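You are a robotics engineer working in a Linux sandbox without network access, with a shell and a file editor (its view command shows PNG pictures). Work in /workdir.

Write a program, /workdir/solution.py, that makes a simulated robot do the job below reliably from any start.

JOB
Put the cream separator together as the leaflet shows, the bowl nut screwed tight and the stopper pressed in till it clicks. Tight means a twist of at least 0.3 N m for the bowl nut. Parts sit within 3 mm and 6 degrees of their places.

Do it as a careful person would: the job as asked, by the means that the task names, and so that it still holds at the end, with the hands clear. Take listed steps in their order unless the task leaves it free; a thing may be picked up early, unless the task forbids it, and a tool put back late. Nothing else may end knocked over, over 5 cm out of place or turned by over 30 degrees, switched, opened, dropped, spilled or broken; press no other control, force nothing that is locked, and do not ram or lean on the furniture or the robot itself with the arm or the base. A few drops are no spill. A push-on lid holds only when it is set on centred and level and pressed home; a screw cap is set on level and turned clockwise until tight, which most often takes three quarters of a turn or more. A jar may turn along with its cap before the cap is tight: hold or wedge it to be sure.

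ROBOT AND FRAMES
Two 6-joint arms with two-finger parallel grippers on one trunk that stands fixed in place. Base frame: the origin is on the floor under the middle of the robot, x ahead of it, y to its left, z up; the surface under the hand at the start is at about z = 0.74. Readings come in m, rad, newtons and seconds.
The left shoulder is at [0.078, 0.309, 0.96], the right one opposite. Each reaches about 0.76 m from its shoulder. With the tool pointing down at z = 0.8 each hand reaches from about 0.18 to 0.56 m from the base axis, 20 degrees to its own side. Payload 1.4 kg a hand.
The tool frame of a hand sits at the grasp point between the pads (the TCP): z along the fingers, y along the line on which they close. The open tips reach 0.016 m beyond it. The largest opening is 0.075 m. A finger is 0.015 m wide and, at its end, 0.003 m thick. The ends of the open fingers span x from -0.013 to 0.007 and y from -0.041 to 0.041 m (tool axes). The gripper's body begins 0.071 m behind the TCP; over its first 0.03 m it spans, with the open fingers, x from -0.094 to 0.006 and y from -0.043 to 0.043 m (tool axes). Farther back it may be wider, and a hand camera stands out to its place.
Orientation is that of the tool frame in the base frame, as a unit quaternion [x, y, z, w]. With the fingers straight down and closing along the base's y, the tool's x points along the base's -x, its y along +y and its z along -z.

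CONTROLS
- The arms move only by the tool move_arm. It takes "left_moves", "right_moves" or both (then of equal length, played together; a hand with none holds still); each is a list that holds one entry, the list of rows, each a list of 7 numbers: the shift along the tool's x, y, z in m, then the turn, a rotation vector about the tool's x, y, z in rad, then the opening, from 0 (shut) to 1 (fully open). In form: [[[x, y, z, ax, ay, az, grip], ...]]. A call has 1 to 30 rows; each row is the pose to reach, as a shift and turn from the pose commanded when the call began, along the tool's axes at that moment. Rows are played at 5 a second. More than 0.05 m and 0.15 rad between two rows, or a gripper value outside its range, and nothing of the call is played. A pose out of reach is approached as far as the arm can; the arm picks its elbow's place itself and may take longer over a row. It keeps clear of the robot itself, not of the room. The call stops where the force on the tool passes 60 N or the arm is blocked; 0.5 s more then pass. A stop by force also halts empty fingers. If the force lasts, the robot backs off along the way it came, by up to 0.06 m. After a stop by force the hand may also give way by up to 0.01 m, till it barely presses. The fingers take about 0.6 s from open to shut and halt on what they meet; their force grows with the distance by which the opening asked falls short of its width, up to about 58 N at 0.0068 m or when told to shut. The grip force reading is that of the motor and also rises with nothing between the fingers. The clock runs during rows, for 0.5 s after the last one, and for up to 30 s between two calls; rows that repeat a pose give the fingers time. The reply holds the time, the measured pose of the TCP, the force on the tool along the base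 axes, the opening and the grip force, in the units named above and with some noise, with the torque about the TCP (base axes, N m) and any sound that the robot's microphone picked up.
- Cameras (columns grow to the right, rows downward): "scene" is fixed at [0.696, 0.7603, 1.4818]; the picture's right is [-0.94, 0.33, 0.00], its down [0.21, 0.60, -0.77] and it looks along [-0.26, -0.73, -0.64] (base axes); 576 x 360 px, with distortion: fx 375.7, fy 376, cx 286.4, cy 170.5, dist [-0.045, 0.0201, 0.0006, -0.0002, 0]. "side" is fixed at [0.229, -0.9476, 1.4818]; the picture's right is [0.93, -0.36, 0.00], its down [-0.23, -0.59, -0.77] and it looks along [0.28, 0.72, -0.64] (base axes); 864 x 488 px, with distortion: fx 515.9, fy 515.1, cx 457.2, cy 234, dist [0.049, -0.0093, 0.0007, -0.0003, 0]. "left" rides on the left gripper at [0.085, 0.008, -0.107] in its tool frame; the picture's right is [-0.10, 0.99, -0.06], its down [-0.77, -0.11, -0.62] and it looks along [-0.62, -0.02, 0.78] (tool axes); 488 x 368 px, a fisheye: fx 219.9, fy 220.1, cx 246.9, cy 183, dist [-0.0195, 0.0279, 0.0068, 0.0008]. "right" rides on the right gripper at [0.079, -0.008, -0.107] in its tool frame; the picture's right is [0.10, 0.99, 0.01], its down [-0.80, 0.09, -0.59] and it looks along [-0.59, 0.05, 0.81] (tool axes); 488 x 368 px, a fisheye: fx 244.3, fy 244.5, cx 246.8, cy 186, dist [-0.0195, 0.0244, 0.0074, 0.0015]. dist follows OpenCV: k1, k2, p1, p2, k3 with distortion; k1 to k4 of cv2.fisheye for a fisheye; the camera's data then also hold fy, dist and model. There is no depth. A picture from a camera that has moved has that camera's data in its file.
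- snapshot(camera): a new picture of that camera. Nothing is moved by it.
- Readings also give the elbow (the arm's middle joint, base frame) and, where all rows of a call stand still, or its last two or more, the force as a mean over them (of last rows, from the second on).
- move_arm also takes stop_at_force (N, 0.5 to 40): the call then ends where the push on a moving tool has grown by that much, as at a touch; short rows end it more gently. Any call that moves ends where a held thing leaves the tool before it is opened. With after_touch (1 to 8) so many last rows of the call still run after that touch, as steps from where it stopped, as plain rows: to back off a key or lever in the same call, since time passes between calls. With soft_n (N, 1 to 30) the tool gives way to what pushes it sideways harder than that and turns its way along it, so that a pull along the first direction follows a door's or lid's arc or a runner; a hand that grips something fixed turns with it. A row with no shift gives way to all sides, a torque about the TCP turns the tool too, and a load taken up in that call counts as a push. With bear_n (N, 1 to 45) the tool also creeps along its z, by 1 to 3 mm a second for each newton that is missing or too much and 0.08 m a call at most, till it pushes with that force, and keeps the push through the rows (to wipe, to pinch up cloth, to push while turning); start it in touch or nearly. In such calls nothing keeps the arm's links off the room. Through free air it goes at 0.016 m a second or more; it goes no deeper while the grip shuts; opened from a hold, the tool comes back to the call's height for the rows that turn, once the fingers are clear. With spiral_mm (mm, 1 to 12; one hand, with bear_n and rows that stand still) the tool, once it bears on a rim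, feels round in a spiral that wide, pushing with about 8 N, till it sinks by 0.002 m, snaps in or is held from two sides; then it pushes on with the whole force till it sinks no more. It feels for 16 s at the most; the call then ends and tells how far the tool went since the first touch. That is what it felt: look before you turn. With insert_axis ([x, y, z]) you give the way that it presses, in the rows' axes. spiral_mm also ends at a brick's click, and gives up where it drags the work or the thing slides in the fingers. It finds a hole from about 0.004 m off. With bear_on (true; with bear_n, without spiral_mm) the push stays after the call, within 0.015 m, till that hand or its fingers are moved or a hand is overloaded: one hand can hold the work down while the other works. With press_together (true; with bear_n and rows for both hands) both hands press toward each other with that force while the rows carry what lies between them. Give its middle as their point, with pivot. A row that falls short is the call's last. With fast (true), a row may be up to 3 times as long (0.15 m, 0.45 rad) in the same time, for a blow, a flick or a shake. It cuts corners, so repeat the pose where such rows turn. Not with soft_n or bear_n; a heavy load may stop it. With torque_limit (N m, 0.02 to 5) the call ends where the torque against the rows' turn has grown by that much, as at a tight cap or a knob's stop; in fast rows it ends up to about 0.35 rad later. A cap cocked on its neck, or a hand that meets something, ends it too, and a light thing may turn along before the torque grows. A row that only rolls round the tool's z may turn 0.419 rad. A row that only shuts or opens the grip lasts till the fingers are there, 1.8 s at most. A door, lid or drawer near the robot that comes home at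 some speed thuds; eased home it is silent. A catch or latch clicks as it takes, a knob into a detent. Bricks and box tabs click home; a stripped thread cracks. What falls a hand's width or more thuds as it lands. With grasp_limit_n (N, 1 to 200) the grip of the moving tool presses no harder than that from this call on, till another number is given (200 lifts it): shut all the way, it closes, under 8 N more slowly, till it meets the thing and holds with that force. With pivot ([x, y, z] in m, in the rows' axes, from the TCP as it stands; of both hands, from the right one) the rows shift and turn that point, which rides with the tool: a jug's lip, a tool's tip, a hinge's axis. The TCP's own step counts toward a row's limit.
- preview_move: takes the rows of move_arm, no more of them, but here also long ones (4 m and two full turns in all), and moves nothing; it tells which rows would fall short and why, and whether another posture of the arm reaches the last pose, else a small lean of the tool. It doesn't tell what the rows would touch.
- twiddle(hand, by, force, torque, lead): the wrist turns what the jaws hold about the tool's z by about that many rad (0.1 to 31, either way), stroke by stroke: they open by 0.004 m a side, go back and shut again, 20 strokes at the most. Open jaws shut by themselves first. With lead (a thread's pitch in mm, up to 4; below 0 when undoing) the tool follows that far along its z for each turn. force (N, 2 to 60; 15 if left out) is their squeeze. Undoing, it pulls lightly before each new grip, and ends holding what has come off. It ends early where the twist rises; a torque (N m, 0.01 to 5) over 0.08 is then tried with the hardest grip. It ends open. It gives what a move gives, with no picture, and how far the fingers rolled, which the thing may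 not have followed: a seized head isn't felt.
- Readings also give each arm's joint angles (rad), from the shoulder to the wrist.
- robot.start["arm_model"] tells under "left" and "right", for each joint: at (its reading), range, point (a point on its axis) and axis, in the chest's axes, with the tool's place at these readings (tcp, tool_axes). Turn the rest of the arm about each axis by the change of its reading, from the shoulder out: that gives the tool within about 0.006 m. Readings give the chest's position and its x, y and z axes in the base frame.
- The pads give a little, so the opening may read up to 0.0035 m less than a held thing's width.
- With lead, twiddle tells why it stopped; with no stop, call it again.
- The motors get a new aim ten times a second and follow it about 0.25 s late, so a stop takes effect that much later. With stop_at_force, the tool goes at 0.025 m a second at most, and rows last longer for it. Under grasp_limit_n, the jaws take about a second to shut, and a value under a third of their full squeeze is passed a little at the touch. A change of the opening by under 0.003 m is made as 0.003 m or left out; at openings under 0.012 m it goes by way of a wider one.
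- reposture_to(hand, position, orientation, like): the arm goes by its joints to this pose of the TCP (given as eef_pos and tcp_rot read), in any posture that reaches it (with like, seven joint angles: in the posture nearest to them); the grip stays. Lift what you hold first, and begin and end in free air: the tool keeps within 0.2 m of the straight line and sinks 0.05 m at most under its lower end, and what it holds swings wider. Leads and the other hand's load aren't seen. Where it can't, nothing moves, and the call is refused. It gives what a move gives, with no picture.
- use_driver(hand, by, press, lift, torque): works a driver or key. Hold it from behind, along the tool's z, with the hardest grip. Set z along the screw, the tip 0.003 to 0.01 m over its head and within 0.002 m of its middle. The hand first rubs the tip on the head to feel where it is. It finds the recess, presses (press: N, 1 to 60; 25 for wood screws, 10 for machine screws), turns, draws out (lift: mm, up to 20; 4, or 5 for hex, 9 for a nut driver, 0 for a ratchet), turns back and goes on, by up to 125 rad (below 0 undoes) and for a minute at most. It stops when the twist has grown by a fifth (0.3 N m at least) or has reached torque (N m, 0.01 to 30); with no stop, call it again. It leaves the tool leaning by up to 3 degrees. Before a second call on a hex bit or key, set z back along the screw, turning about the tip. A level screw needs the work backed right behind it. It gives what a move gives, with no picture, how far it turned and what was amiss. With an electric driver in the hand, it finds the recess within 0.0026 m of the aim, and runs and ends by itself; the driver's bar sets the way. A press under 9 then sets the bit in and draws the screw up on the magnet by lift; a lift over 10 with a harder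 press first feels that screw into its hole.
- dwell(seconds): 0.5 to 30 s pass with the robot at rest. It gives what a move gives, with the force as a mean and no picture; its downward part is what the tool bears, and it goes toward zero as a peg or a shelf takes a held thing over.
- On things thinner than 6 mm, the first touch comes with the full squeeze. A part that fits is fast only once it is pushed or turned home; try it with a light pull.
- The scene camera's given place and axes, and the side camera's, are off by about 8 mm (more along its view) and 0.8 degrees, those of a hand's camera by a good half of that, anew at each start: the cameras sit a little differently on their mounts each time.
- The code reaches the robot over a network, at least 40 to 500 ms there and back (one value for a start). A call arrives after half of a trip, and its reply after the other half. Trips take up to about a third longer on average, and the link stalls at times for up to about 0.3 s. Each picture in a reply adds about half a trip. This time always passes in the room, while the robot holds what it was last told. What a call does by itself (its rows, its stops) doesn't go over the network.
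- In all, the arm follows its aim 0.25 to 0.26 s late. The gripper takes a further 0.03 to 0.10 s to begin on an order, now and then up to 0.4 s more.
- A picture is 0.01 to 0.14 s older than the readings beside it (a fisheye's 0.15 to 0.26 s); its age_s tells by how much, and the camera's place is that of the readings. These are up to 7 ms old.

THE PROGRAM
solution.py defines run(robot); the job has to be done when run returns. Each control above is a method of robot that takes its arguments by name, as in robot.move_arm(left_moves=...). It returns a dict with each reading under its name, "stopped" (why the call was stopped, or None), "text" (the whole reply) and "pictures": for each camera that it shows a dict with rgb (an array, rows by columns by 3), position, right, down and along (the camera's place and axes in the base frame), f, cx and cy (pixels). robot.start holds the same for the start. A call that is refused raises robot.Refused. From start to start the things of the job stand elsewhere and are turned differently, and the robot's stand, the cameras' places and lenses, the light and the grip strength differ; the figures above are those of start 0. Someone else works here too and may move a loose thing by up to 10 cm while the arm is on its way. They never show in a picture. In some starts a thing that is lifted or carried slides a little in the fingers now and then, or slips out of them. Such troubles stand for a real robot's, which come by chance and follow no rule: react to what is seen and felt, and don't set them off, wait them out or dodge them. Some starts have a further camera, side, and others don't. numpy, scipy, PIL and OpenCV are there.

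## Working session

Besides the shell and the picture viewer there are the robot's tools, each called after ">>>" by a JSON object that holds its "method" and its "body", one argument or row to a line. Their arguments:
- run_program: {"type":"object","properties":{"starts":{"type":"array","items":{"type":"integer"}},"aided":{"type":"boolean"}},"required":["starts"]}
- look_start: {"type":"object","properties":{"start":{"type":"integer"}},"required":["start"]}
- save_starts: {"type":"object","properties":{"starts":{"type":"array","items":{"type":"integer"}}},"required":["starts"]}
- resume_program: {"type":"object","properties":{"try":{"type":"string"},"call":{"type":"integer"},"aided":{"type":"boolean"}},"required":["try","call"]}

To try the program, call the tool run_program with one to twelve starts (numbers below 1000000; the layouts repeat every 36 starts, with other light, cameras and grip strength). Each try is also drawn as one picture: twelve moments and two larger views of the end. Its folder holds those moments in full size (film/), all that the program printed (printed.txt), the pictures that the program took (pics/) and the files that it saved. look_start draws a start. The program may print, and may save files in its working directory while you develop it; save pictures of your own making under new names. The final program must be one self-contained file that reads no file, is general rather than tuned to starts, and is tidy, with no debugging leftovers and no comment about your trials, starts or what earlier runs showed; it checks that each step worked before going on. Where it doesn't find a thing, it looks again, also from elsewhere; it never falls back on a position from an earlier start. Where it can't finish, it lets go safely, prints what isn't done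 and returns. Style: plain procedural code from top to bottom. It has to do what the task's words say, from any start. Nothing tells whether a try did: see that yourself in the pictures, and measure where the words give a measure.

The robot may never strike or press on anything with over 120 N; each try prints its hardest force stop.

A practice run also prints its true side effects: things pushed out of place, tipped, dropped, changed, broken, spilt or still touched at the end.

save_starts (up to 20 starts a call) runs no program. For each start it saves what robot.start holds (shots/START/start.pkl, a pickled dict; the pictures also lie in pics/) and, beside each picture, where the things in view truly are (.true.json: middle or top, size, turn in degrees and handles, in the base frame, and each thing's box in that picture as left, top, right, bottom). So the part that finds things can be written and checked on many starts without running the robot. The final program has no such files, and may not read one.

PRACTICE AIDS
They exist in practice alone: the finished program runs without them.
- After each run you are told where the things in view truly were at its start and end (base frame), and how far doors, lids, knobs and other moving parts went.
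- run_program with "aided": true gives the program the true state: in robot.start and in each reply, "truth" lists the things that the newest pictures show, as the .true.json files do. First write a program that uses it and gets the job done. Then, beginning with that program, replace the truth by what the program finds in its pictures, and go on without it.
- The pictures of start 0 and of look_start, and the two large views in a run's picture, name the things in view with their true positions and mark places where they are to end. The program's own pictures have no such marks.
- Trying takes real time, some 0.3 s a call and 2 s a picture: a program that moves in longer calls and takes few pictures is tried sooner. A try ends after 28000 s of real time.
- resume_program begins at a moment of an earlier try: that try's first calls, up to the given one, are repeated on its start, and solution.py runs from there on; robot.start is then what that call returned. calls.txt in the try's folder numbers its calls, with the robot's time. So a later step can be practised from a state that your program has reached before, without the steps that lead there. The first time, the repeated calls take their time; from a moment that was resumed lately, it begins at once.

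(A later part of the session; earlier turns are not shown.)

```bash
cd /workdir/dev; cat src/a_model.py
```

```text
"""Puts the cream separator together.

The shapes of the parts are fitted to the edges in the hand cameras' pictures. One Kalman filter holds the
places of all things together with the errors of both arms, so every look also calibrates the arm that took it.
Poses are 4 x 4 matrices in metres; shapes are given in millimetres at nominal size.
"""
import itertools

import cv2
import numpy as np
from scipy.spatial import ConvexHull
from scipy.spatial.transform import Rotation

MM = 0.001
DEG = np.pi / 180
SIDES = {"left": 1, "right": -1}
OTHER = {"left": "right", "right": "left"}
ORDER = ["spindle", *["disc"] * 6, "top disc", "hood", "nut", "milk spout", "cream spout", "float chamber", "float",
         "hopper", "stopper"]


# ---------------------------------------------------------------- geometry

def twist(v):
    """Pose from a shift and a rotation vector."""
    v = np.asarray(v, float)
    pose = np.zeros(v.shape[:-1] + (4, 4))
    pose[..., :3, :3] = Rotation.from_rotvec(v[..., 3:].reshape(-1, 3)).as_matrix().reshape(v.shape[:-1] + (3, 3))
    pose[..., :3, 3] = v[..., :3]
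    pose[..., 3, 3] = 1
    return pose


def untwist(pose):
    turn = Rotation.from_matrix(pose[..., :3, :3].reshape(-1, 3, 3)).as_rotvec()
    return np.concatenate([pose[..., :3, 3], turn.reshape(pose.shape[:-2] + (3,))], -1)


def frame(x=0.0, y=0.0, z=0.0, rx=0.0, ry=0.0, rz=0.0):
    return twist(np.stack(np.broadcast_arrays(x, y, z, rx, ry, rz), -1))


def inv(pose):
    return np.linalg.inv(pose)


def apply(pose, points):
    return points @ np.swapaxes(pose[..., :3, :3], -1, -2) + pose[..., None, :3, 3]


def norm(v):
    return np.linalg.norm(v, axis=-1)


def unit(v):
    return v / (norm(v)[..., None] + 1e-12)


def wrap(angle):
    return (angle + np.pi) % (2 * np.pi) - np.pi


def heading(pose):
    return np.arctan2(pose[..., 1, 0], pose[..., 0, 0])


def lean(pose):
    return np.arccos(np.clip(pose[..., 2, 2], -1, 1))


def solid(profile, place=np.eye(4)):
    """Solid of revolution from (radius, height) corners, with a table of the distances from it."""
    profile = np.array(profile + profile[:1], float)
    inside = np.zeros((2 * int(profile[:, 1].max()) + 241, 2 * int(profile[:, 0].max()) + 121), np.uint8)
    cv2.fillPoly(inside, [np.round(2 * profile + [0, 120]).astype(np.int32)], 1)
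    distance = cv2.distanceTransform(1 - inside, cv2.DIST_L2, 5) - cv2.distanceTransform(inside, cv2.DIST_L2, 5)
    radius, height = profile.max(0) * MM
    corners = np.array(list(itertools.product((-radius, radius), (-radius, radius), (0, height))))
    return {"profile": profile * MM, "place": place, "distance": distance * MM / 2, "corners": corners}


def block(low, high, gap=25):
    """Convex block between two level rectangles (x0, x1, y0, y1, z), as planes and as a cloud of points."""
    corners = np.array([[[(r[i], r[2 + j], r[4]) for r in (low, high)] for j in (0, 1)] for i in (0, 1)], float)
    shares = [np.linspace(0, 1, 2 + int(norm(np.diff(corners, axis=k)).max() / gap)) for k in range(3)]
    cloud = np.einsum("ia,jb,kc,ijkd->abcd", *[np.array([1 - s, s]) for s in shares], corners)
    planes = np.unique(ConvexHull(corners.reshape(-1, 3) * MM).equations.round(5), axis=0)
    return {"planes": planes, "cloud": cloud.reshape(-1, 3) * MM, "corners": corners.reshape(-1, 3) * MM}


def box(x0, x1, y0, y1, z0, z1, gap=30):
    return block((x0, x1, y0, y1, z0), (x0, x1, y0, y1, z1), gap)


def polyline(*corners):
    return [np.array(pair, float) * MM for pair in zip(corners, corners[1:])]


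def rectangle(x, y, z):
    return polyline((x, y, z), (-x, y, z), (-x, -y, z), (x, -y, z), (x, y, z))


def shape(*solids, blocks=(), lines=()):
    return {"solids": solids, "blocks": blocks, "lines": lines}


def pipe(height, slope):
    return solid([(0, 0), (7, 0), (7, 74), (0, 74)], frame(54 * MM, 0, height * MM, ry=np.pi / 2 + slope))


# ---------------------------------------------------------------- shapes of the things and of the robot

SHAPES = {
    "base": shape(solid([(0, 6.5), (59.6, 6.5), (64, 27.5), (60, 39.5), (54, 39.5), (46.6, 61), (47, 76), (55, 86.7),
                         (55, 103.2), (51.9, 103.2), (51.9, 94), (15, 94), (15, 97.5), (0, 97.5)]),
                  blocks=[box(-68, 68, -75, 75, 0, 6.5), box(-6, 6, -6, 6, 97, 109), box(54, 75, -14, 14, 36, 56)],
                  lines=rectangle(68, 75, 6.5)),
    "spindle": shape(solid([(0, 0), (34, 0), (34, 4.5), (27, 4.5), (12.5, 19.5), (8.8, 19.5), (8.8, 65.5),
                            (7, 68), (0, 68)])),
    "disc": shape(solid([(27.5, 0), (29, 0.7), (13.4, 16.9), (9.6, 17), (9.6, 16), (12.8, 16)])),
    "top disc": shape(solid([(27.5, 0), (29, 1), (13.7, 17.3), (11.8, 17.3), (11.8, 30), (9.4, 30), (9.4, 15.5),
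                             (13, 15.5)])),
    "hood": shape(solid([(31, 0), (33.5, 0), (33.5, 23), (16, 43), (16, 53), (9.2, 53), (9.2, 43), (31, 22)])),
    "nut": shape(solid([(9, 0), (14.5, 0), (14.5, 12), (9, 12)])),
    "milk spout": shape(solid([(49, 0), (51, 0), (51, 7), (55, 7), (55, 43), (51.8, 43), (51.8, 15), (43, 15),
                               (42, 33), (24.5, 48), (22.5, 48), (40, 31), (40, 12), (49, 12)]), pipe(26, 0.15)),
    "cream spout": shape(solid([(49, 0), (51, 0), (51, 7), (55, 7), (55, 30), (51.8, 30), (51.8, 12), (18, 24.3),
                                (49, 10)]), pipe(19, 0.09)),
    "float chamber": shape(solid([(3, 0), (51, 0), (51, 7), (55, 7), (55, 46), (51.8, 46), (51.8, 19),
                                  (29.2, 19), (29.2, 23), (25.5, 23), (25.5, 19), (3, 19)])),
    "float": shape(solid([(0, 0), (23.8, 0), (23.8, 7.5), (6.6, 10.5), (6.8, 21), (0, 23.5)])),
    "hopper": shape(solid([(6.2, 0), (51, 0), (51, 7), (55, 7), (100, 43), (100, 81), (96.8, 81), (96.8, 44.7),
                           (53, 9.3), (12, 9.5), (12, 24.5), (8, 24.5), (6.2, 21.2)])),
    "stopper": shape(solid([(0, 0), (4.8, 0), (5.7, 14.3), (10.3, 14.3), (10.3, 17.1), (5.55, 17.1), (5.55, 66.3),
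                            (11.6, 66.3), (11.6, 81), (10, 83), (0, 83)])),
    "rack": shape(blocks=[box(-80, 80, -160, 160, 0, 10, 500)], lines=rectangle(80, 160, 10)),
    "leaflet": shape(blocks=[block((0, 20, -212, 212, 0), (152, 172, -212, 212, 263), 500)],
                     lines=polyline((0, 212, 2), (0, -212, 2), (152, -212, 263), (152, 212, 263), (0, 212, 2))),
    "peg": shape(solid([(0, 10), (14, 10), (14, 41), (7, 41), (7, 46), (0, 46)])),
}
FINGER_EDGE = [(-45.2, 39.1, -32.8), (-16, 37.2, 0.9), (-4, 37.4, 15.1), (6.1, 37.5, 15.3), (7.8, 39.3, 13),
               (8, 43.9, -13.4), (8.1, 58.8, -49.9), (10.9, 57.6, -55.5)]
SHAPES["fingers"] = shape(lines=polyline(*FINGER_EDGE) + polyline(*[(x, -y, z) for x, y, z in FINGER_EDGE]))

FINGER = [block((-4, 7, 0, 3, 16), (-28, 8, 0, 6.5, -13), 7), block((-28, 8, 0, 6.5, -13), (-68, 8, 0, 21.5, -50), 17),
          block((-68, 9, 0, 21.5, -50), (-95, 11, 0, 21.5, -64), 23)]
PALM = [dict(box(-95, 10, -50, 50, -87, -58), cloud=box(-95, 8, -45, 45, -90, -66, 24)["cloud"]),
        box(-74, -14, -30, 30, -195, -87, 31)]
CAMERA = box(-14, 14, -14, 14, -28, -1)
BRACKET = box(-15, 85, -14, 14, -134, -114)
LINKS = [box(-36, 36, -36, 36, 0, 300, 80), box(-35, 275, -33, 33, 28, 92, 45), box(-32, 105, -33, 33, -33, 105, 40)]
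TRUNK = [(box(-150, 155, -425, 425, 790, 838, 500), np.eye(4))] + [
    (box(15, 105, -45, 45, 838, 960, 500), frame(y=0.3 * side)) for side in SIDES.values()]
DOWN = np.diag([-1.0, 1, -1, 1])
SHOULDER = {hand: frame(0.06, 0.3 * side, 0.96) for hand, side in SIDES.items()}
LOWEST = np.array([-2.0, -1.2, 0.5, -1.52, -1.5, -2.03])
HIGHEST = np.array([2.0, 2.0, 2.6, 1.52, 1.5, 2.03])


def links(q):
    """Upper arm, forearm, wrist and tool in the shoulder's frame."""
    upper = frame(rz=q[..., 0]) @ frame(0.02, ry=q[..., 1])
    fore = upper @ frame(z=0.264, ry=q[..., 2] - np.pi / 2)
    wrist = fore @ frame(0.245, 0, 0.06, ry=q[..., 3] - np.pi / 2) @ frame(z=-0.074)
    tool = wrist @ frame(rx=q[..., 4]) @ frame(rz=q[..., 5]) @ DOWN @ frame(0.044, 0, 0.1663)
    return upper, fore, wrist, tool


def solve(tool):
    """Joint angles for a tool pose in the shoulder's frame; out of reach, the elbow comes out beyond its range."""
    wrist = (tool @ [-0.044, 0, -0.1663, 1])[..., :3]
    yaw = np.arctan2(wrist[..., 1], wrist[..., 0])
    m = frame(rz=-yaw) @ tool @ DOWN
    pitch = np.arctan2(m[..., 0, 2], m[..., 2, 2])
    x = norm(wrist[..., :2]) - 0.02 + 0.074 * np.sin(pitch)
    z = wrist[..., 2] + 0.074 * np.cos(pitch)
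    upper, fore = 0.264, np.hypot(0.245, 0.06)
    bend = np.arccos(np.clip((x * x + z * z - upper ** 2 - fore ** 2) / (2 * upper * fore), -1, 1))
    shoulder = np.arctan2(x, z) - np.arctan2(fore * np.sin(bend), upper + fore * np.cos(bend))
    elbow = bend + np.arctan2(0.06, 0.245)
    return np.stack([yaw, shoulder, elbow, pitch + np.pi - shoulder - elbow,
                     -np.arcsin(np.clip(m[..., 1, 2], -1, 1)), np.arctan2(m[..., 1, 0], m[..., 1, 1])], -1)


def leeway(q):
    """Angle left to the nearest end of a joint's range."""
    return np.minimum(q - LOWEST, HIGHEST - q).min(-1)


def attitude(yaw, pitch):
    """Tool turned so that its fingers point down and, by pitch, outward along yaw."""
    return frame(rz=yaw) @ frame(ry=-np.asarray(pitch)) @ DOWN


# ---------------------------------------------------------------- what is known: the filter's state

SCALE, TABLE = 0, 1
ARM_SIGMA = np.r_[np.array([0.6, 0.6, 1.2, 3.5, 1.5, 2.5]) * DEG,  # joint offsets
                  np.full(4, 0.3 * DEG), 0.001,                    # sag, play in the first joint
                  0.012, 0.004, 0.008, 0.01, 0.02, 0.003,          # the shoulder's seat
                  np.full(3, 0.003),                               # the hand's length
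                  0.004, 0.004, 0.005, np.full(3, 0.007),          # the camera's seat
                  np.full(3, 0.0006), np.full(3, 0.002)]           # wobble, which changes with the posture
ARM = {"left": np.arange(2, 34), "right": np.arange(34, 66)}
PLAY = 0.0018
STANDING = np.array([0.004, 0.004, 0.0003, 0.002, 0.002, 0.08])
known = {}
arms = {}
things = []


def hand_pose(hand, q=None, slack=None, x=None):
    """Where the tool truly is at the joint readings q."""
    q = arms[hand]["q"] if q is None else q
    slack = arms[hand]["slack"] if slack is None else slack
    c = (known["x"] if x is None else x)[..., ARM[hand]]
    tool = links(q + joint_errors(c, q, slack))[-1]
    return SHOULDER[hand] @ twist(c[..., 11:17]) @ tool @ hand_error(c)


def joint_errors(c, q, slack):
    lever = np.sin(np.concatenate([np.cumsum(q[..., 1:4], -1), q[..., 4:5]], -1))
    sag = c[..., 6:10] * lever
    nothing = 0 * sag[..., :1]
    return c[..., :6] + np.concatenate([nothing - (PLAY + c[..., 10:11]) * slack, sag, nothing], -1)


def hand_error(c):
    return twist(np.concatenate([c[..., 17:20] + c[..., 26:29], c[..., 29:32]], -1))


def joints_for(hand, pose, slack=0.0):
    """Joint readings at which the tool truly has this pose."""
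    c = known["x"][ARM[hand]]
    q = solve(inv(SHOULDER[hand] @ twist(c[11:17])) @ pose @ inv(hand_error(c)))
    return q - joint_errors(c, q - c[:6], slack)


def mount(hand, x=None):
    return arms[hand]["mount"] @ twist((known["x"] if x is None else x)[..., ARM[hand][20:26]])


def camera_pose(hand, x=None):
    return hand_pose(hand, x=x) @ mount(hand, x)


def parent_pose(parent, x):
    if parent in SIDES:
        return hand_pose(parent, x=x)
    return frame(z=x[..., TABLE]) if parent == "table" else pose_of(named(parent), x)


def pose_of(thing, x=None):
    x = known["x"] if x is None else x
    return parent_pose(thing["parent"], x) @ thing["rest"] @ twist(x[..., thing["at"]])


def size_of(thing, x=None):
    scale = (known["x"] if x is None else x)[..., SCALE]
    return np.full_like(scale, thing.get("size", 1)) if thing["kind"] in ("fingers", "leaflet") else scale


def named(kind):
    return next((thing for thing in things if thing["kind"] == kind), None)


def attach(thing, parent, pose, sigma):
    """Forget what was known of a thing's place: it now rides on parent, at about this pose."""
    at = thing["at"]
    thing.update(parent=parent, rest=inv(parent_pose(parent, known["x"])) @ pose)
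    known["x"][at] = 0
    known["P"][at, :] = known["P"][:, at] = 0
    known["P"][at, at] = np.square(sigma)


def loosen(thing, sigma):
    """Allow for a held thing having moved in the fingers; sigma is in the tool's axes."""
    spread = untwist(inv(thing["rest"]) @ twist(np.diag(sigma) * 1e-3) @ thing["rest"]) * 1e3
    known["P"][np.ix_(thing["at"], thing["at"])] += spread.T @ spread


def add_thing(kind, parent, pose, sigma):
    thing = {"kind": kind, "at": len(known["x"]) + np.arange(6), "match": None, "best": 0, "spin": 0, "origin": None,
             "home": False, "tight": False}
    known["x"] = np.r_[known["x"], np.zeros(6)]
    known["P"] = np.pad(known["P"], (0, 6))
    attach(thing, parent, pose, sigma)
    things.append(thing)
    return thing


def forget(thing):
    things[:] = [other for other in things if other is not thing]


def scaled(pose, size):
    return pose @ np.diag([size, size, size, 1])


def hand_blocks(hand, width):
    """The hand's blocks with their places in the tool's frame."""
    camera = mount(hand)
    parts = [(b, np.eye(4)) for b in PALM] + [(CAMERA, camera), (BRACKET, frame(y=camera[1, 3] / 2))]
    return parts + [(b, np.diag([1, side, 1, 1]) @ frame(y=width / 2)) for b in FINGER for side in (1, -1)]


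def link_blocks(hand, q):
    c = known["x"][ARM[hand]]
    return [(b, SHOULDER[hand] @ twist(c[11:17]) @ link) for b, link in zip(LINKS, links(q + c[:6]))]


def arm_blocks(hand):
    tool, arm = hand_pose(hand), arms[hand]
    return link_blocks(hand, arm["q"]) + [(b, tool @ place) for b, place in hand_blocks(hand, arm["width"])]


def bodies(chosen):
    """Solids and blocks of these things with their places, size included."""
    found = []
    for thing in chosen:
        pose, form = scaled(pose_of(thing), size_of(thing)), SHAPES[thing["kind"]]
        found += [(s, pose @ s["place"]) for s in form["solids"]] + [(b, pose) for b in form["blocks"]]
    return found
```

```bash
cd /workdir/dev; cat src/b_see.py src/c_move.py
```

```text
# ---------------------------------------------------------------- seeing

BLURS = (4.0, 2.0, 1.0)
SHARP = 0.1


def project(picture, points):
    """Pixels of points given in the camera's frame."""
    off = norm(points[..., :2]) + 1e-12
    angle = np.minimum(np.arctan2(off, points[..., 2]), 1.5)
    bent = angle * np.polyval([*picture["dist"][3::-1], 1], angle * angle) / off
    return points[..., :2] * bent[..., None] * [picture["f"], picture["fy"]] + [picture["cx"], picture["cy"]]


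def in_view(picture, pixels):
    rows, columns = picture["rgb"].shape[:2]
    inside = norm(pixels - [picture["cx"], picture["cy"]]) < 0.47 * columns
    return inside & (pixels[..., 1] > 3) & (pixels[..., 1] < rows - 4)


def sample(image, pixels, how=cv2.INTER_LINEAR):
    return cv2.remap(image, pixels.astype(np.float32), None, how, borderMode=cv2.BORDER_REPLICATE)


def edge_field(image):
    """Strength of the edges times the cosine and sine of twice and four times their direction."""
    gx, gy = cv2.Sobel(image, -1, 1, 0) / 8, cv2.Sobel(image, -1, 0, 1) / 8
    xx, xy, yy = (gx * gx).mean(2), (gx * gy).mean(2), (gy * gy).mean(2)
    power = xx + yy + 1e-6
    c, s = (xx - yy) / power, 2 * xy / power
    return np.dstack([c, s, c * c - s * s, 2 * c * s]) * (power / (power + 9))[..., None]


def edge_weights(normals):
    angle = np.arctan2(normals[..., 1], normals[..., 0])
    return np.stack([np.cos(2 * angle), np.sin(2 * angle), np.cos(4 * angle), np.sin(4 * angle)], -1) / 2


def prepare(picture, hand):
    image = cv2.GaussianBlur(np.sqrt(picture["rgb"].astype(np.float32) + 12) * 22, (0, 0), 0.6)
    field = edge_field(image)
    edges = {blur: np.uint8(cv2.GaussianBlur(field, (0, 0), blur) * 127 + 127.5) for blur in (*BLURS, SHARP)}
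    return dict(picture, hand=hand, image=image, edges=edges, arms={name: dict(arm) for name, arm in arms.items()})


def edges_at(picture, blur, pixels):
    return sample(picture["edges"][blur], pixels) / np.float32(127) - 1


def behind(body, points, eye):
    """Which of the points a solid or block hides from the eye, all in its own frame."""
    ray = eye - points
    if "planes" in body:
        depth = points @ body["planes"][:, :3].T + body["planes"][:, 3] - 0.0012
        rate = ray @ body["planes"][:, :3].T + 1e-12
        enter = np.where(rate < 0, -depth / rate, 0).max(1)
        leave = np.where(rate > 0, -depth / rate, 1).min(1)
        return (np.maximum(enter, 0) < leave) & (enter < 0.9)
    hidden = np.zeros(len(points), bool)
    radius, height = body["profile"].max(0)
    near = norm(np.cross(unit(ray), eye - [0, 0, height / 2])) < np.hypot(radius, height / 2)
    if near.any():
        points, length, ray = points[near], norm(ray[near])[:, None], unit(ray[near])
        r, z = body["profile"][:-1].T
        dr, dz = np.diff(body["profile"], axis=0).T
        dz = np.where(abs(dz) < 1e-6, 1e-6, dz)
        e, f = r + dr / dz * (points[:, 2:] - z), dr / dz * ray[:, 2:]
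        a = (ray[:, :2] ** 2).sum(1)[:, None] - f * f + 1e-15
        b = (points[:, :2] * ray[:, :2]).sum(1)[:, None] - e * f
        root = b * b - a * ((points[:, :2] ** 2).sum(1)[:, None] - e * e)
        along = (np.sqrt(np.maximum(root, 0)) * [[[1]], [[-1]]] - b) / a
        share = (points[:, 2:] + along * ray[:, 2:] - z) / dz
        hidden[near] = ((root > 0) & (along > 0.0004) & (along < length) & (abs(share - 0.5) <= 0.5)).any((0, 2))
    return hidden


def concealed(points, eye, screens):
    hidden = np.zeros(len(points), bool)
    for body, place in screens:
        local = apply(inv(place), np.vstack([points, eye]))
        hidden |= behind(body, local[:-1], local[-1])
    return hidden


def outline(kind, eye, step):
    """Points on a shape's edges and contours as seen from the eye, and their directions, in its own frame."""
    form, points, tangents, probes = SHAPES[kind], [], [], []
    for body in form["solids"]:
        x, y, z = apply(inv(body["place"]), eye[None])[0]
        rows = []
        for (r0, z0), (r1, z1) in zip(body["profile"], body["profile"][1:]):
            if r0 > 0:
                count = int(np.clip(2 * np.pi * r0 / step, 10, 80))
                rows += [(r0, z0, k * 2 * np.pi / count, 0, 0, 1) for k in range(count)]
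            if z1 - z0 > 0.002:
                grazing = (r0 + (r1 - r0) / (z1 - z0) * (z - z0)) / (np.hypot(x, y) + 1e-9)
                count = int(np.clip(np.hypot(r1 - r0, z1 - z0) / step * 0.8, 1, 20)) * (abs(grazing) < 0.98)
                for share, side in itertools.product((np.arange(count) + 0.5) / max(count, 1), (1, -1)):
                    rows.append((r0 + share * (r1 - r0), z0 + share * (z1 - z0),
                                 np.arctan2(y, x) + side * np.arccos(grazing), r1 - r0, z1 - z0, 0))
        r, z, angle, dr, dz, round_ = np.array(rows).T
        c, s, out = np.cos(angle), np.sin(angle), 1.01 - 0.01 * round_
        points.append(apply(body["place"], np.c_[r * c, r * s, z]))
        probes.append(apply(body["place"], np.c_[r * c * out, r * s * out, z]))
        tangents.append(np.c_[dr * c - round_ * s, dr * s + round_ * c, dz] @ body["place"][:3, :3].T)
    for start, end in form["lines"]:
        count = int(np.clip(norm(end - start) / step, 2, 30))
        points.append(start + np.outer((np.arange(count) + 0.5) / count, end - start))
        probes.append(points[-1])
        tangents.append(np.tile(end - start, (count, 1)))
    shown = ~concealed(np.vstack(probes), eye, [(body, body["place"]) for body in form["solids"]])
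    return np.vstack(points)[shown], unit(np.vstack(tangents))[shown]


def screens_for(thing):
    """Everything that may hide a thing from a camera."""
    if thing["kind"] == "fingers":
        return []
    return bodies(t for t in things if t is not thing) + arm_blocks("left") + arm_blocks("right") + TRUNK


def visible_outline(picture, kind, camera, pose, screens):
    eye = (inv(pose) @ camera)[:3, 3]
    points, tangents = outline(kind, eye, 2.5 * norm(eye) / picture["f"])
    pixels = project(picture, apply(inv(camera) @ pose, points))
    shown = in_view(picture, pixels)
    if shown.any():
        shown[shown] = ~concealed(apply(pose, points[shown]), camera[:3, 3], screens)
    apart = np.unique(pixels[shown] // 1.5 @ [1, 1j], return_index=True)[1]
    return points[shown][apart], tangents[shown][apart], shown.mean()


def trace(picture, relative, points, tangents):
    """Pixels and normals of outline points, and how the pixels move with the thing's pose and size."""
    moved = np.stack([points, points + 1e-5 * tangents, *(points + 1e-5 * axis for axis in np.eye(3))])
    pixels = project(picture, apply(relative, moved))
    rates = (pixels[1:] - pixels[0]).transpose(1, 2, 0) / 1e-5
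    normals = unit(rates[:, ::-1, 0] * [-1, 1])
    shift = rates[..., 1:]
    return pixels[0], normals, np.dstack([shift, np.cross(points[:, None], shift), shift @ points[..., None]])


def nearest_edges(picture, pixels, normals, reach):
    """Distance in pixels along each normal to the likeliest edge, and a weight for its strength."""
    steps = np.arange(-np.ceil(2 * reach) - 1, np.ceil(2 * reach) + 1.1, 0.5)
    across = pixels[:, None] + steps[:, None] * normals[:, None]
    along = (normals[:, ::-1] * [1, -1])[:, None]
    colour = sum(sample(picture["image"], across + k * along, cv2.INTER_CUBIC) for k in (-1, 0, 1)) / 3
    slope = np.sqrt(((colour[:, 2:] - colour[:, :-2]) ** 2).mean(2))
    before, here, after = slope[:, :-2], slope[:, 1:-1], slope[:, 2:]
    strength = np.where((here >= before) & (here > after) & (here > 2), here / (here + 5), 0)
    best = np.arange(len(pixels)), (strength * np.exp(-0.5 * (steps[2:-2] / reach) ** 2)).argmax(1)
    offset = steps[2:-2] + 0.25 * (before - after) / np.minimum(before - 2 * here + after, -1e-6)
    return np.where(strength[best] > 0, offset[best], 0), strength[best]


def guesses(picture, pixels, normals, rates, doubt):
    """A few changes of pose, within the doubt, that bring an outline onto edges; searched from coarse to fine."""
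    rng = np.random.default_rng(0)
    some = rng.permutation(len(pixels))[:160]
    pixels, weights, rates = pixels[some], edge_weights(normals[some]).astype(np.float32), rates[some]
    across = np.einsum("ni,nij->nj", normals[some], rates)
    metric, tight = across.T @ across / len(some), np.linalg.inv(doubt)
    extent = np.sqrt(np.trace(metric @ doubt))
    kept, spread = np.zeros((1, 7)), 2 * doubt
    for blur in [b for b in BLURS if b < 0.6 * extent or b == 1.0]:
        count = 12000 if blur == 4.0 and extent > 10 else 1500
        tries = kept[rng.integers(len(kept), size=count)] + rng.normal(size=(count, 7)) @ np.linalg.cholesky(spread).T
        tries[:len(kept)] = kept
        found = edges_at(picture, blur, pixels + (tries @ rates.reshape(-1, 7).T).reshape(count, -1, 2))
        score = found.reshape(count, -1) @ weights.ravel() * np.exp(-0.01 * ((tries @ tight) * tries).sum(1))
        kept, enough = [], 0.75 * score.max()
        while len(kept) < (3 if blur == 1.0 else 8) and (not kept or score.max() > abs(enough)):
            kept.append(tries[score.argmax()])
            score[(((tries - kept[-1]) @ metric) * (tries - kept[-1])).sum(1) < 1.5 * blur ** 2] = -np.inf
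        kept, spread = np.array(kept), np.linalg.inv(tight + 3 * metric / blur ** 2)
    return kept


def fit_outline(picture, relative, points, tangents, change, doubt, reaches):
    """Draws an outline onto the nearest edges. Gives the change of pose, its information and the match."""
    tight = np.linalg.inv(doubt)
    for reach in reaches:
        pixels, normals, rates = trace(picture, scaled(relative @ twist(change[:6]), 1 + change[6]), points, tangents)
        offset, strength = nearest_edges(picture, pixels, normals, reach)
        across, step = np.einsum("ni,nij->nj", normals, rates), np.zeros(7)
        for _ in range(3):
            miss = offset - across @ step
            weight = strength / (1 + (miss / (0.45 * reach)) ** 2) * min(1.5, 200 / len(points))
            information = across.T @ (across * weight[:, None])
            step = np.linalg.solve(information + tight, across.T @ (weight * offset) - tight @ change)
        change = change + step
    aligned = (edges_at(picture, SHARP, pixels[None])[0] * edge_weights(normals)).sum(1)
    return change, information, np.mean(np.maximum(aligned, 0) * (strength > 0) * np.exp(-miss ** 2))


def measure(picture, thing):
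    """Looks for a thing near its expected place in a picture; None if too little of it is in view."""
    hand, x = picture["hand"], known["x"]
    camera, pose, screens = camera_pose(hand), scaled(pose_of(thing), size_of(thing)), screens_for(thing)
    points, tangents, share = visible_outline(picture, thing["kind"], camera, pose, screens)
    if len(points) < 15 or share < 0.15:
        return None
    varied = np.vstack([x, x + 1e-6 * np.eye(len(x))])
    seen, sizes = inv(camera_pose(hand, varied)) @ pose_of(thing, varied), size_of(thing, varied)
    slope = np.c_[untwist(inv(seen[0]) @ seen[1:]), sizes[1:] / sizes[0] - 1].T / 1e-6
    slope[:3] /= sizes[0]
    flaw = np.r_[np.full(3, 0.0001 + 0.0008 * norm(seen[0, :3, 3])), np.full(3, 0.004), 0.003]
    doubt = slope @ known["P"] @ slope.T + np.diag(flaw ** 2)
    relative, tight = inv(camera) @ pose, np.linalg.inv(doubt)
    fits = [fit_outline(picture, relative, points, tangents, guess, doubt, (2.0, 1.3, 1.0))
            for guess in guesses(picture, *trace(picture, relative, points, tangents), doubt)]
    change = max(fits, key=lambda fit: fit[2] * np.exp(-0.01 * fit[0] @ tight @ fit[0]))[0]
    points, tangents, share = visible_outline(picture, thing["kind"], camera, pose @ twist(change[:6]), screens)
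    if len(points) < 15:
        return None
    change, information, match = fit_outline(picture, relative, points, tangents, change, doubt, (1.3, 1.0, 1.0))
    return {"change": change, "information": information, "match": match, "share": share, "count": len(points),
            "surprise": change @ tight @ change, "slope": slope, "tight": tight}


def believe(seen):
    gain = known["P"] @ seen["slope"].T @ seen["tight"]
    learnt = np.linalg.inv(seen["tight"]) - np.linalg.inv(seen["tight"] + seen["information"])
    known["x"] = known["x"] + gain @ seen["change"]
    known["P"] = known["P"] - gain @ learnt @ gain.T
    known["P"] = (known["P"] + known["P"].T) / 2


def convincing(seen):
    return seen is not None and seen["match"] > 0.2 and seen["surprise"] < 30


# ---------------------------------------------------------------- moving

OPEN = 0.075
LAG = np.array([2.0, 4.0, 2.4, 1.3, 1.6, 1.5]) * 1e-3
STIFFNESS = np.array([80, 80, 80, 10, 10, 10])


class Trouble(Exception):
    """A step did not work."""


def read_pose(reply, hand):
    return twist(np.r_[reply[hand + "_eef_pos"], Rotation.from_quat(reply[hand + "_tcp_rot"]).as_rotvec()])


def shake(hand, q):
    """The farther an arm moves, the less is known of its wobble."""
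    wobble, kept = ARM[hand][26:], np.exp(-0.008 - norm(q - arms[hand]["q"]))
    known["x"][wobble] *= kept
    known["P"][wobble, :] *= kept
    known["P"][:, wobble] *= kept
    known["P"][wobble, wobble] += (1 - kept ** 2) * ARM_SIGMA[26:] ** 2


def doubt_place(hand, sigma):
    known["P"][ARM[hand][11:14], ARM[hand][11:14]] += sigma ** 2


def note(reply):
    known["clicked"] |= any(sound in reply["text"].partition("heard")[2] for sound in ("snap", "click"))
    for hand, arm in arms.items():
        q = solve(inv(SHOULDER[hand]) @ read_pose(reply, hand))
        shake(hand, q)
        arm.update(slack=np.clip(arm["slack"] + (q[0] - arm["q"][0]) / PLAY, -1, 1), still=norm(q - arm["q"]) < 0.003,
                   q=q, aim=arm["aim"] if arm["touching"] else q, width=reply[hand + "_grip_width"])


def give(q):
    """How far the joints' aims must lie ahead for the fingertips to press straight down with one newton."""
    tips = links(q[..., None, :] + 1e-6 * np.eye(7, 6))[-1] @ [0, 0, 0.012, 1]
    return (tips[..., 6:, 2] - tips[..., :6, 2]) / 1e-6 / STIFFNESS


def play(hand, path, width=None, force=0.0, touching=False, **options):
    """Runs through joint poses, one a row, aiming ahead of each joint by what its friction makes it lag.

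    The downward push changes to force on the way, or is given for each row. In free air the place where the arm
    comes to rest counts as its aim, which takes up its sag; in touch the aim is remembered, so that the next move
    takes the strain off.
    """
    arm = arms[hand]
    arm["order"] = arm["order"] if width is None else float(np.clip(width / OPEN, 0, 1))
    forces = force if np.ndim(force) else np.linspace(arm["force"], force, len(path) + 1)[1:]
    for first in range(0, len(path), 29):
        aims, pushes = np.vstack([arm["aim"], *path[first:first + 29]]), np.r_[arm["force"], forces[first:first + 29]]
        loaded, lags, run_up, slack = aims + give(aims) * pushes[:, None], [arm["lag"]], np.zeros(6), arm["slack"]
        for step in np.diff(loaded, axis=0):
            run_up = np.clip(run_up + step, -0.0008, 0.0008)
            lags.append(np.where(abs(run_up) > 0.0007, LAG * np.sign(run_up), lags[-1]))
            slack = np.clip(slack + step[0] / PLAY, -1, 1)
        tools = links(loaded + lags)[-1]
        rows = [[*map(float, row), arm["order"]] for row in untwist(inv(tools[0]) @ tools[1:]).round(6)]
        reply = known["robot"].move_arm(**{hand + "_moves": [rows + rows[-1:]]}, **options)
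        if reply["stopped"]:
            arm.update(touching=False, lag=np.zeros(6), force=0.0)
            note(reply)
            if "torque" in reply["stopped"]:
                break
            raise Trouble("the %s arm was %s" % (hand, reply["stopped"]))
        arm.update(touching=touching or pushes[-1] > 0, aim=aims[-1], lag=lags[-1], force=pushes[-1])
        note(reply)
        if np.ptp(aims[:, 0]) > 0.03:
            arm["slack"] = slack
    return reply


def paced(path, speed=1.0):
    """Rows along a dense joint path, easing in and out."""
    tools = links(path)[-1]
    steps = untwist(inv(tools[:-1]) @ tools[1:])
    way = np.r_[0, np.cumsum(np.maximum(norm(steps[:, :3]) / 0.04, norm(steps[:, 3:]) / 0.125) / speed + 1e-9)]
    for count in itertools.count(1):
        rates = np.minimum(1, np.minimum(0.4 * np.arange(1, count + 1), 0.12 * np.arange(count, 0, -1) ** 2))
        if rates.sum() >= way[-1]:
            marks = np.cumsum(rates) / rates.sum() * way[-1]
            return np.stack([np.interp(marks, way, joint) for joint in path.T], -1)


def aimed_pose(hand):
    return hand_pose(hand, arms[hand]["aim"])


def follow(hand, poses):
    """Joint path through poses that begin where the tool is, taking up the first joint's play."""
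    arm = arms[hand]
    path = joints_for(hand, poses, arm["slack"])
    if leeway(path[-1]) < -0.012:
        raise Trouble("a pose is out of reach")
    swing = path[-1, 0] - path[0, 0]
    if abs(swing) > 0.0006:
        path[1:, 0] += (PLAY + known["x"][ARM[hand][10]]) * (np.sign(swing) - arm["slack"])
    return path


def sweep(hand, poses, speed=0.5, **options):
    """Takes the tool through these poses; the other arm gives way first if need be."""
    path = follow(hand, poses)
    if room(hand, path[::4], arm_blocks(OTHER[hand]), table=False).min() < 0.02:
        park(OTHER[hand])
    return play(hand, paced(path, speed), **options)


def line_to(hand, pose):
    here = aimed_pose(hand)
    return here @ twist(np.linspace(0, 1, 25)[:, None] * untwist(inv(here) @ pose))


def glide(hand, pose, speed=0.5, **options):
    return sweep(hand, line_to(hand, pose), speed, **options)


def settle(hand, pose, within):
    for share in (1.0, 0.7, 0.6, 0.6):
        here = hand_pose(hand)
        miss = untwist(inv(here) @ pose)
        if norm((pose[:3, 3] - here[:3, 3]) * [1, 1, 0.8]) < within and norm(miss[3:]) < 0.01 + 5 * within:
            break
        glide(hand, here @ twist(share * miss), 0.1 + 3 * norm(miss[:3]))


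def set_fingers(hand, width, **options):
    return play(hand, [arms[hand]["aim"]], width, touching=True, **options)


def held_by(hand):
    return next((thing for thing in things if thing["parent"] == hand), None)


def cloud_of(kind):
    points = []
    for body in SHAPES[kind]["solids"]:
        corners = body["profile"]
        for r, z in np.vstack([corners[1:], (corners[1:] + corners[:-1]) / 2]):
            if r > 0.6 * corners[:, 0].max() or z in (0, corners[:, 1].max()):
                angle = np.linspace(0, 2 * np.pi, 4 + int(r / 0.004), endpoint=False)
                points.append(apply(body["place"], np.c_[r * np.cos(angle), r * np.sin(angle), z + 0 * angle]))
    return np.vstack(points)


def distances(points, obstacles, table=True):
    """For each row of points, the least distance from the obstacles, up to 5 cm."""
    flat = points.reshape(-1, 3).astype(np.float32)
    least = np.minimum(flat[:, 2] - known["x"][TABLE] * table, 0.05)
    columns = flat.T.copy()
    for body, place in obstacles:
        corners = apply(place, body["corners"])
        near = np.arange(len(flat))
        for axis in (2, 1, 0):
            values = columns[axis, near] if axis < 2 else columns[axis]
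            near = near[(values > corners[:, axis].min() - 0.05) & (values < corners[:, axis].max() + 0.05)]
        local = apply(inv(place), flat[near])
        if "planes" in body:
            gap = (local @ body["planes"][:, :3].T + body["planes"][:, 3]).max(1)
        else:
            cell = np.c_[local[:, 2] + 0.06, norm(local[:, :2])] * 2000 + 0.5
            gap = body["distance"][tuple(np.clip(cell.astype(int), 0, np.array(body["distance"].shape) - 1).T)]
        least[near] = np.minimum(least[near], gap)
    return least.reshape(points.shape[:-1]).min(-1, initial=0.05)


def surroundings(hand, without=()):
    chosen = [t for t in things if t["parent"] != hand and not any(t is other for other in without)]
    return bodies(chosen) + arm_blocks(OTHER[hand]) + TRUNK


def cloud_of_blocks(blocks):
    return np.concatenate([apply(place, b["cloud"]) for b, place in blocks], -2)


def held_cloud(hand):
    """Points, in the tool's frame, on what a hand holds."""
    thing = held_by(hand)
    if not thing:
        return np.zeros((0, 3))
    return apply(inv(hand_pose(hand)) @ scaled(pose_of(thing), size_of(thing)), cloud_of(thing["kind"]))


def room(hand, q, obstacles=None, table=True):
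    """Clearance of the arm, and of what it holds, at each of these joint poses."""
    cloud = np.vstack([cloud_of_blocks(hand_blocks(hand, arms[hand]["width"])), held_cloud(hand)])
    points = np.hstack([cloud_of_blocks(link_blocks(hand, q)[1:]), apply(hand_pose(hand, q), cloud)])
    return distances(points, obstacles or surroundings(hand), table)


def between(a, b):
    return np.linspace(a, b, 3 + int(norm((b - a) * [1, 1, 1, 0.6, 0.5, 0.4]) / 0.04))


def way_points(hand, ends):
    """Joint poses over the two ends of a move and over the way between them."""
    rng = np.random.default_rng(len(known["shunned"]))
    share = np.r_[np.repeat([0, 1], 4), np.clip(rng.uniform(-0.3, 1.3, 300), 0, 1)][:, None]
    level = hand_pose(hand, ends[0] + share * (ends[1] - ends[0]))
    shift, tilt = rng.normal([-0.03, 0, 0.06], 0.06, (len(share), 3)), rng.choice([0, 0, -0.2, -0.4], len(share))
    shift[::2, 2] += level[:, 2, 3].max() - level[::2, 2, 3]
    shift[:8], tilt[:8] = [(0, 0, z) for z in (0.025, 0.05, 0.09, 0.14)] * 2, 0
    swung = [ends[0] + part * (ends[1] - ends[0]) - [0, angle, 0, 0, 0, 0]
             for part in (0, 0.5, 1) for angle in (0.07, 0.15, 0.3, 0.5)]
    nodes = np.vstack([swung, joints_for(hand, frame(*shift.T) @ level @ frame(ry=tilt))])
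    nodes = nodes[leeway(nodes) > 0][:160]
    return nodes[room(hand, nodes) > 0.02]


def route(hand, goal):
    """Joint path to the goal, by up to two way points, that keeps clear of everything; or None."""
    ends = np.array([arms[hand]["aim"], goal])
    end_poses, end_room, nodes = hand_pose(hand, ends), room(hand, ends), np.vstack([ends, way_points(hand, ends)])
    cost = norm((nodes[:, None] - nodes) * [1, 1, 1, 0.5, 0.4, 0.3]) + 0.05
    checked, blame = {}, np.zeros(len(nodes))
    for _ in range(400):
        total = (cost[0] + blame)[:, None] + cost + cost[1] + blame
        first, second = np.unravel_index(total.argmin(), total.shape)
        if not np.isfinite(total[first, second]):
            break
        legs = [leg for leg in ((0, first), (first, second), (second, 1)) if leg[0] != leg[1]]
        for a, b in sorted(legs, key=min):
            if (a, b) not in checked:
                path = between(nodes[a], nodes[b])
                away = norm(hand_pose(hand, path)[:, None, :3, 3] - end_poses[:, :3, 3])
                if (room(hand, path) < np.minimum(0.022, (end_room - 0.003 + 0.15 * away).min(1))).any():
                    cost[a, b] = cost[b, a] = np.inf
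                    blame[[a, b]] += 0.03 * (min(a, b) > 1)
                    break
                checked[a, b] = path
        else:
            return np.vstack([checked[leg] for leg in legs])
    return None


def travel(hand, goal, width=None):
    path = route(hand, goal)
    if path is None and park(OTHER[hand]):
        path = route(hand, goal)
    if path is None:
        raise Trouble("no clear way for the %s arm" % hand)
    play(hand, paced(path, 0.8 if held_by(hand) else 1.0), width)
    doubt_place(hand, 0.0015)


def rest_joints(hand):
    return solve(frame(0.24, 0.08 * SIDES[hand], 0.06) @ attitude(0.3 * SIDES[hand], 0.3))


def park(hand):
    """Takes an arm out to its side; tells whether it had to move."""
    path = route(hand, rest_joints(hand)) if norm(arms[hand]["q"] - rest_joints(hand)) > 0.1 else None
    if path is not None:
        play(hand, paced(path))
    return path is not None


def begin(robot):
    things.clear()
    known.update(robot=robot, done=[], shunned=[], goal=(None, None), rounds=0, clicked=False, stuck=False,
                 x=np.r_[1, 0.74, np.zeros(64)],
                 P=np.diag(np.r_[0.05, 0.008, ARM_SIGMA, ARM_SIGMA] ** 2))
    for hand in SIDES:
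        picture, tool, camera = robot.start["pictures"][hand], read_pose(robot.start, hand), np.eye(4)
        camera[:3] = np.c_[picture["right"], picture["down"], picture["along"], picture["position"]]
        q = solve(inv(SHOULDER[hand]) @ tool)
        arms[hand] = {"q": q, "aim": q, "force": 0.0, "slack": 0.0, "lag": np.zeros(6), "order": 1.0,
                      "touching": False, "still": True,
                      "width": robot.start[hand + "_grip_width"], "mount": twist(untwist(inv(tool) @ camera))}


def photograph(hand):
    """Pictures lag behind the readings, so the arm has to have come to rest."""
    for _ in range(5):
        if not arms[hand]["still"]:
            note(known["robot"].dwell(seconds=0.5))
    return prepare(known["robot"].snapshot(camera=hand)["pictures"][hand], hand)
```

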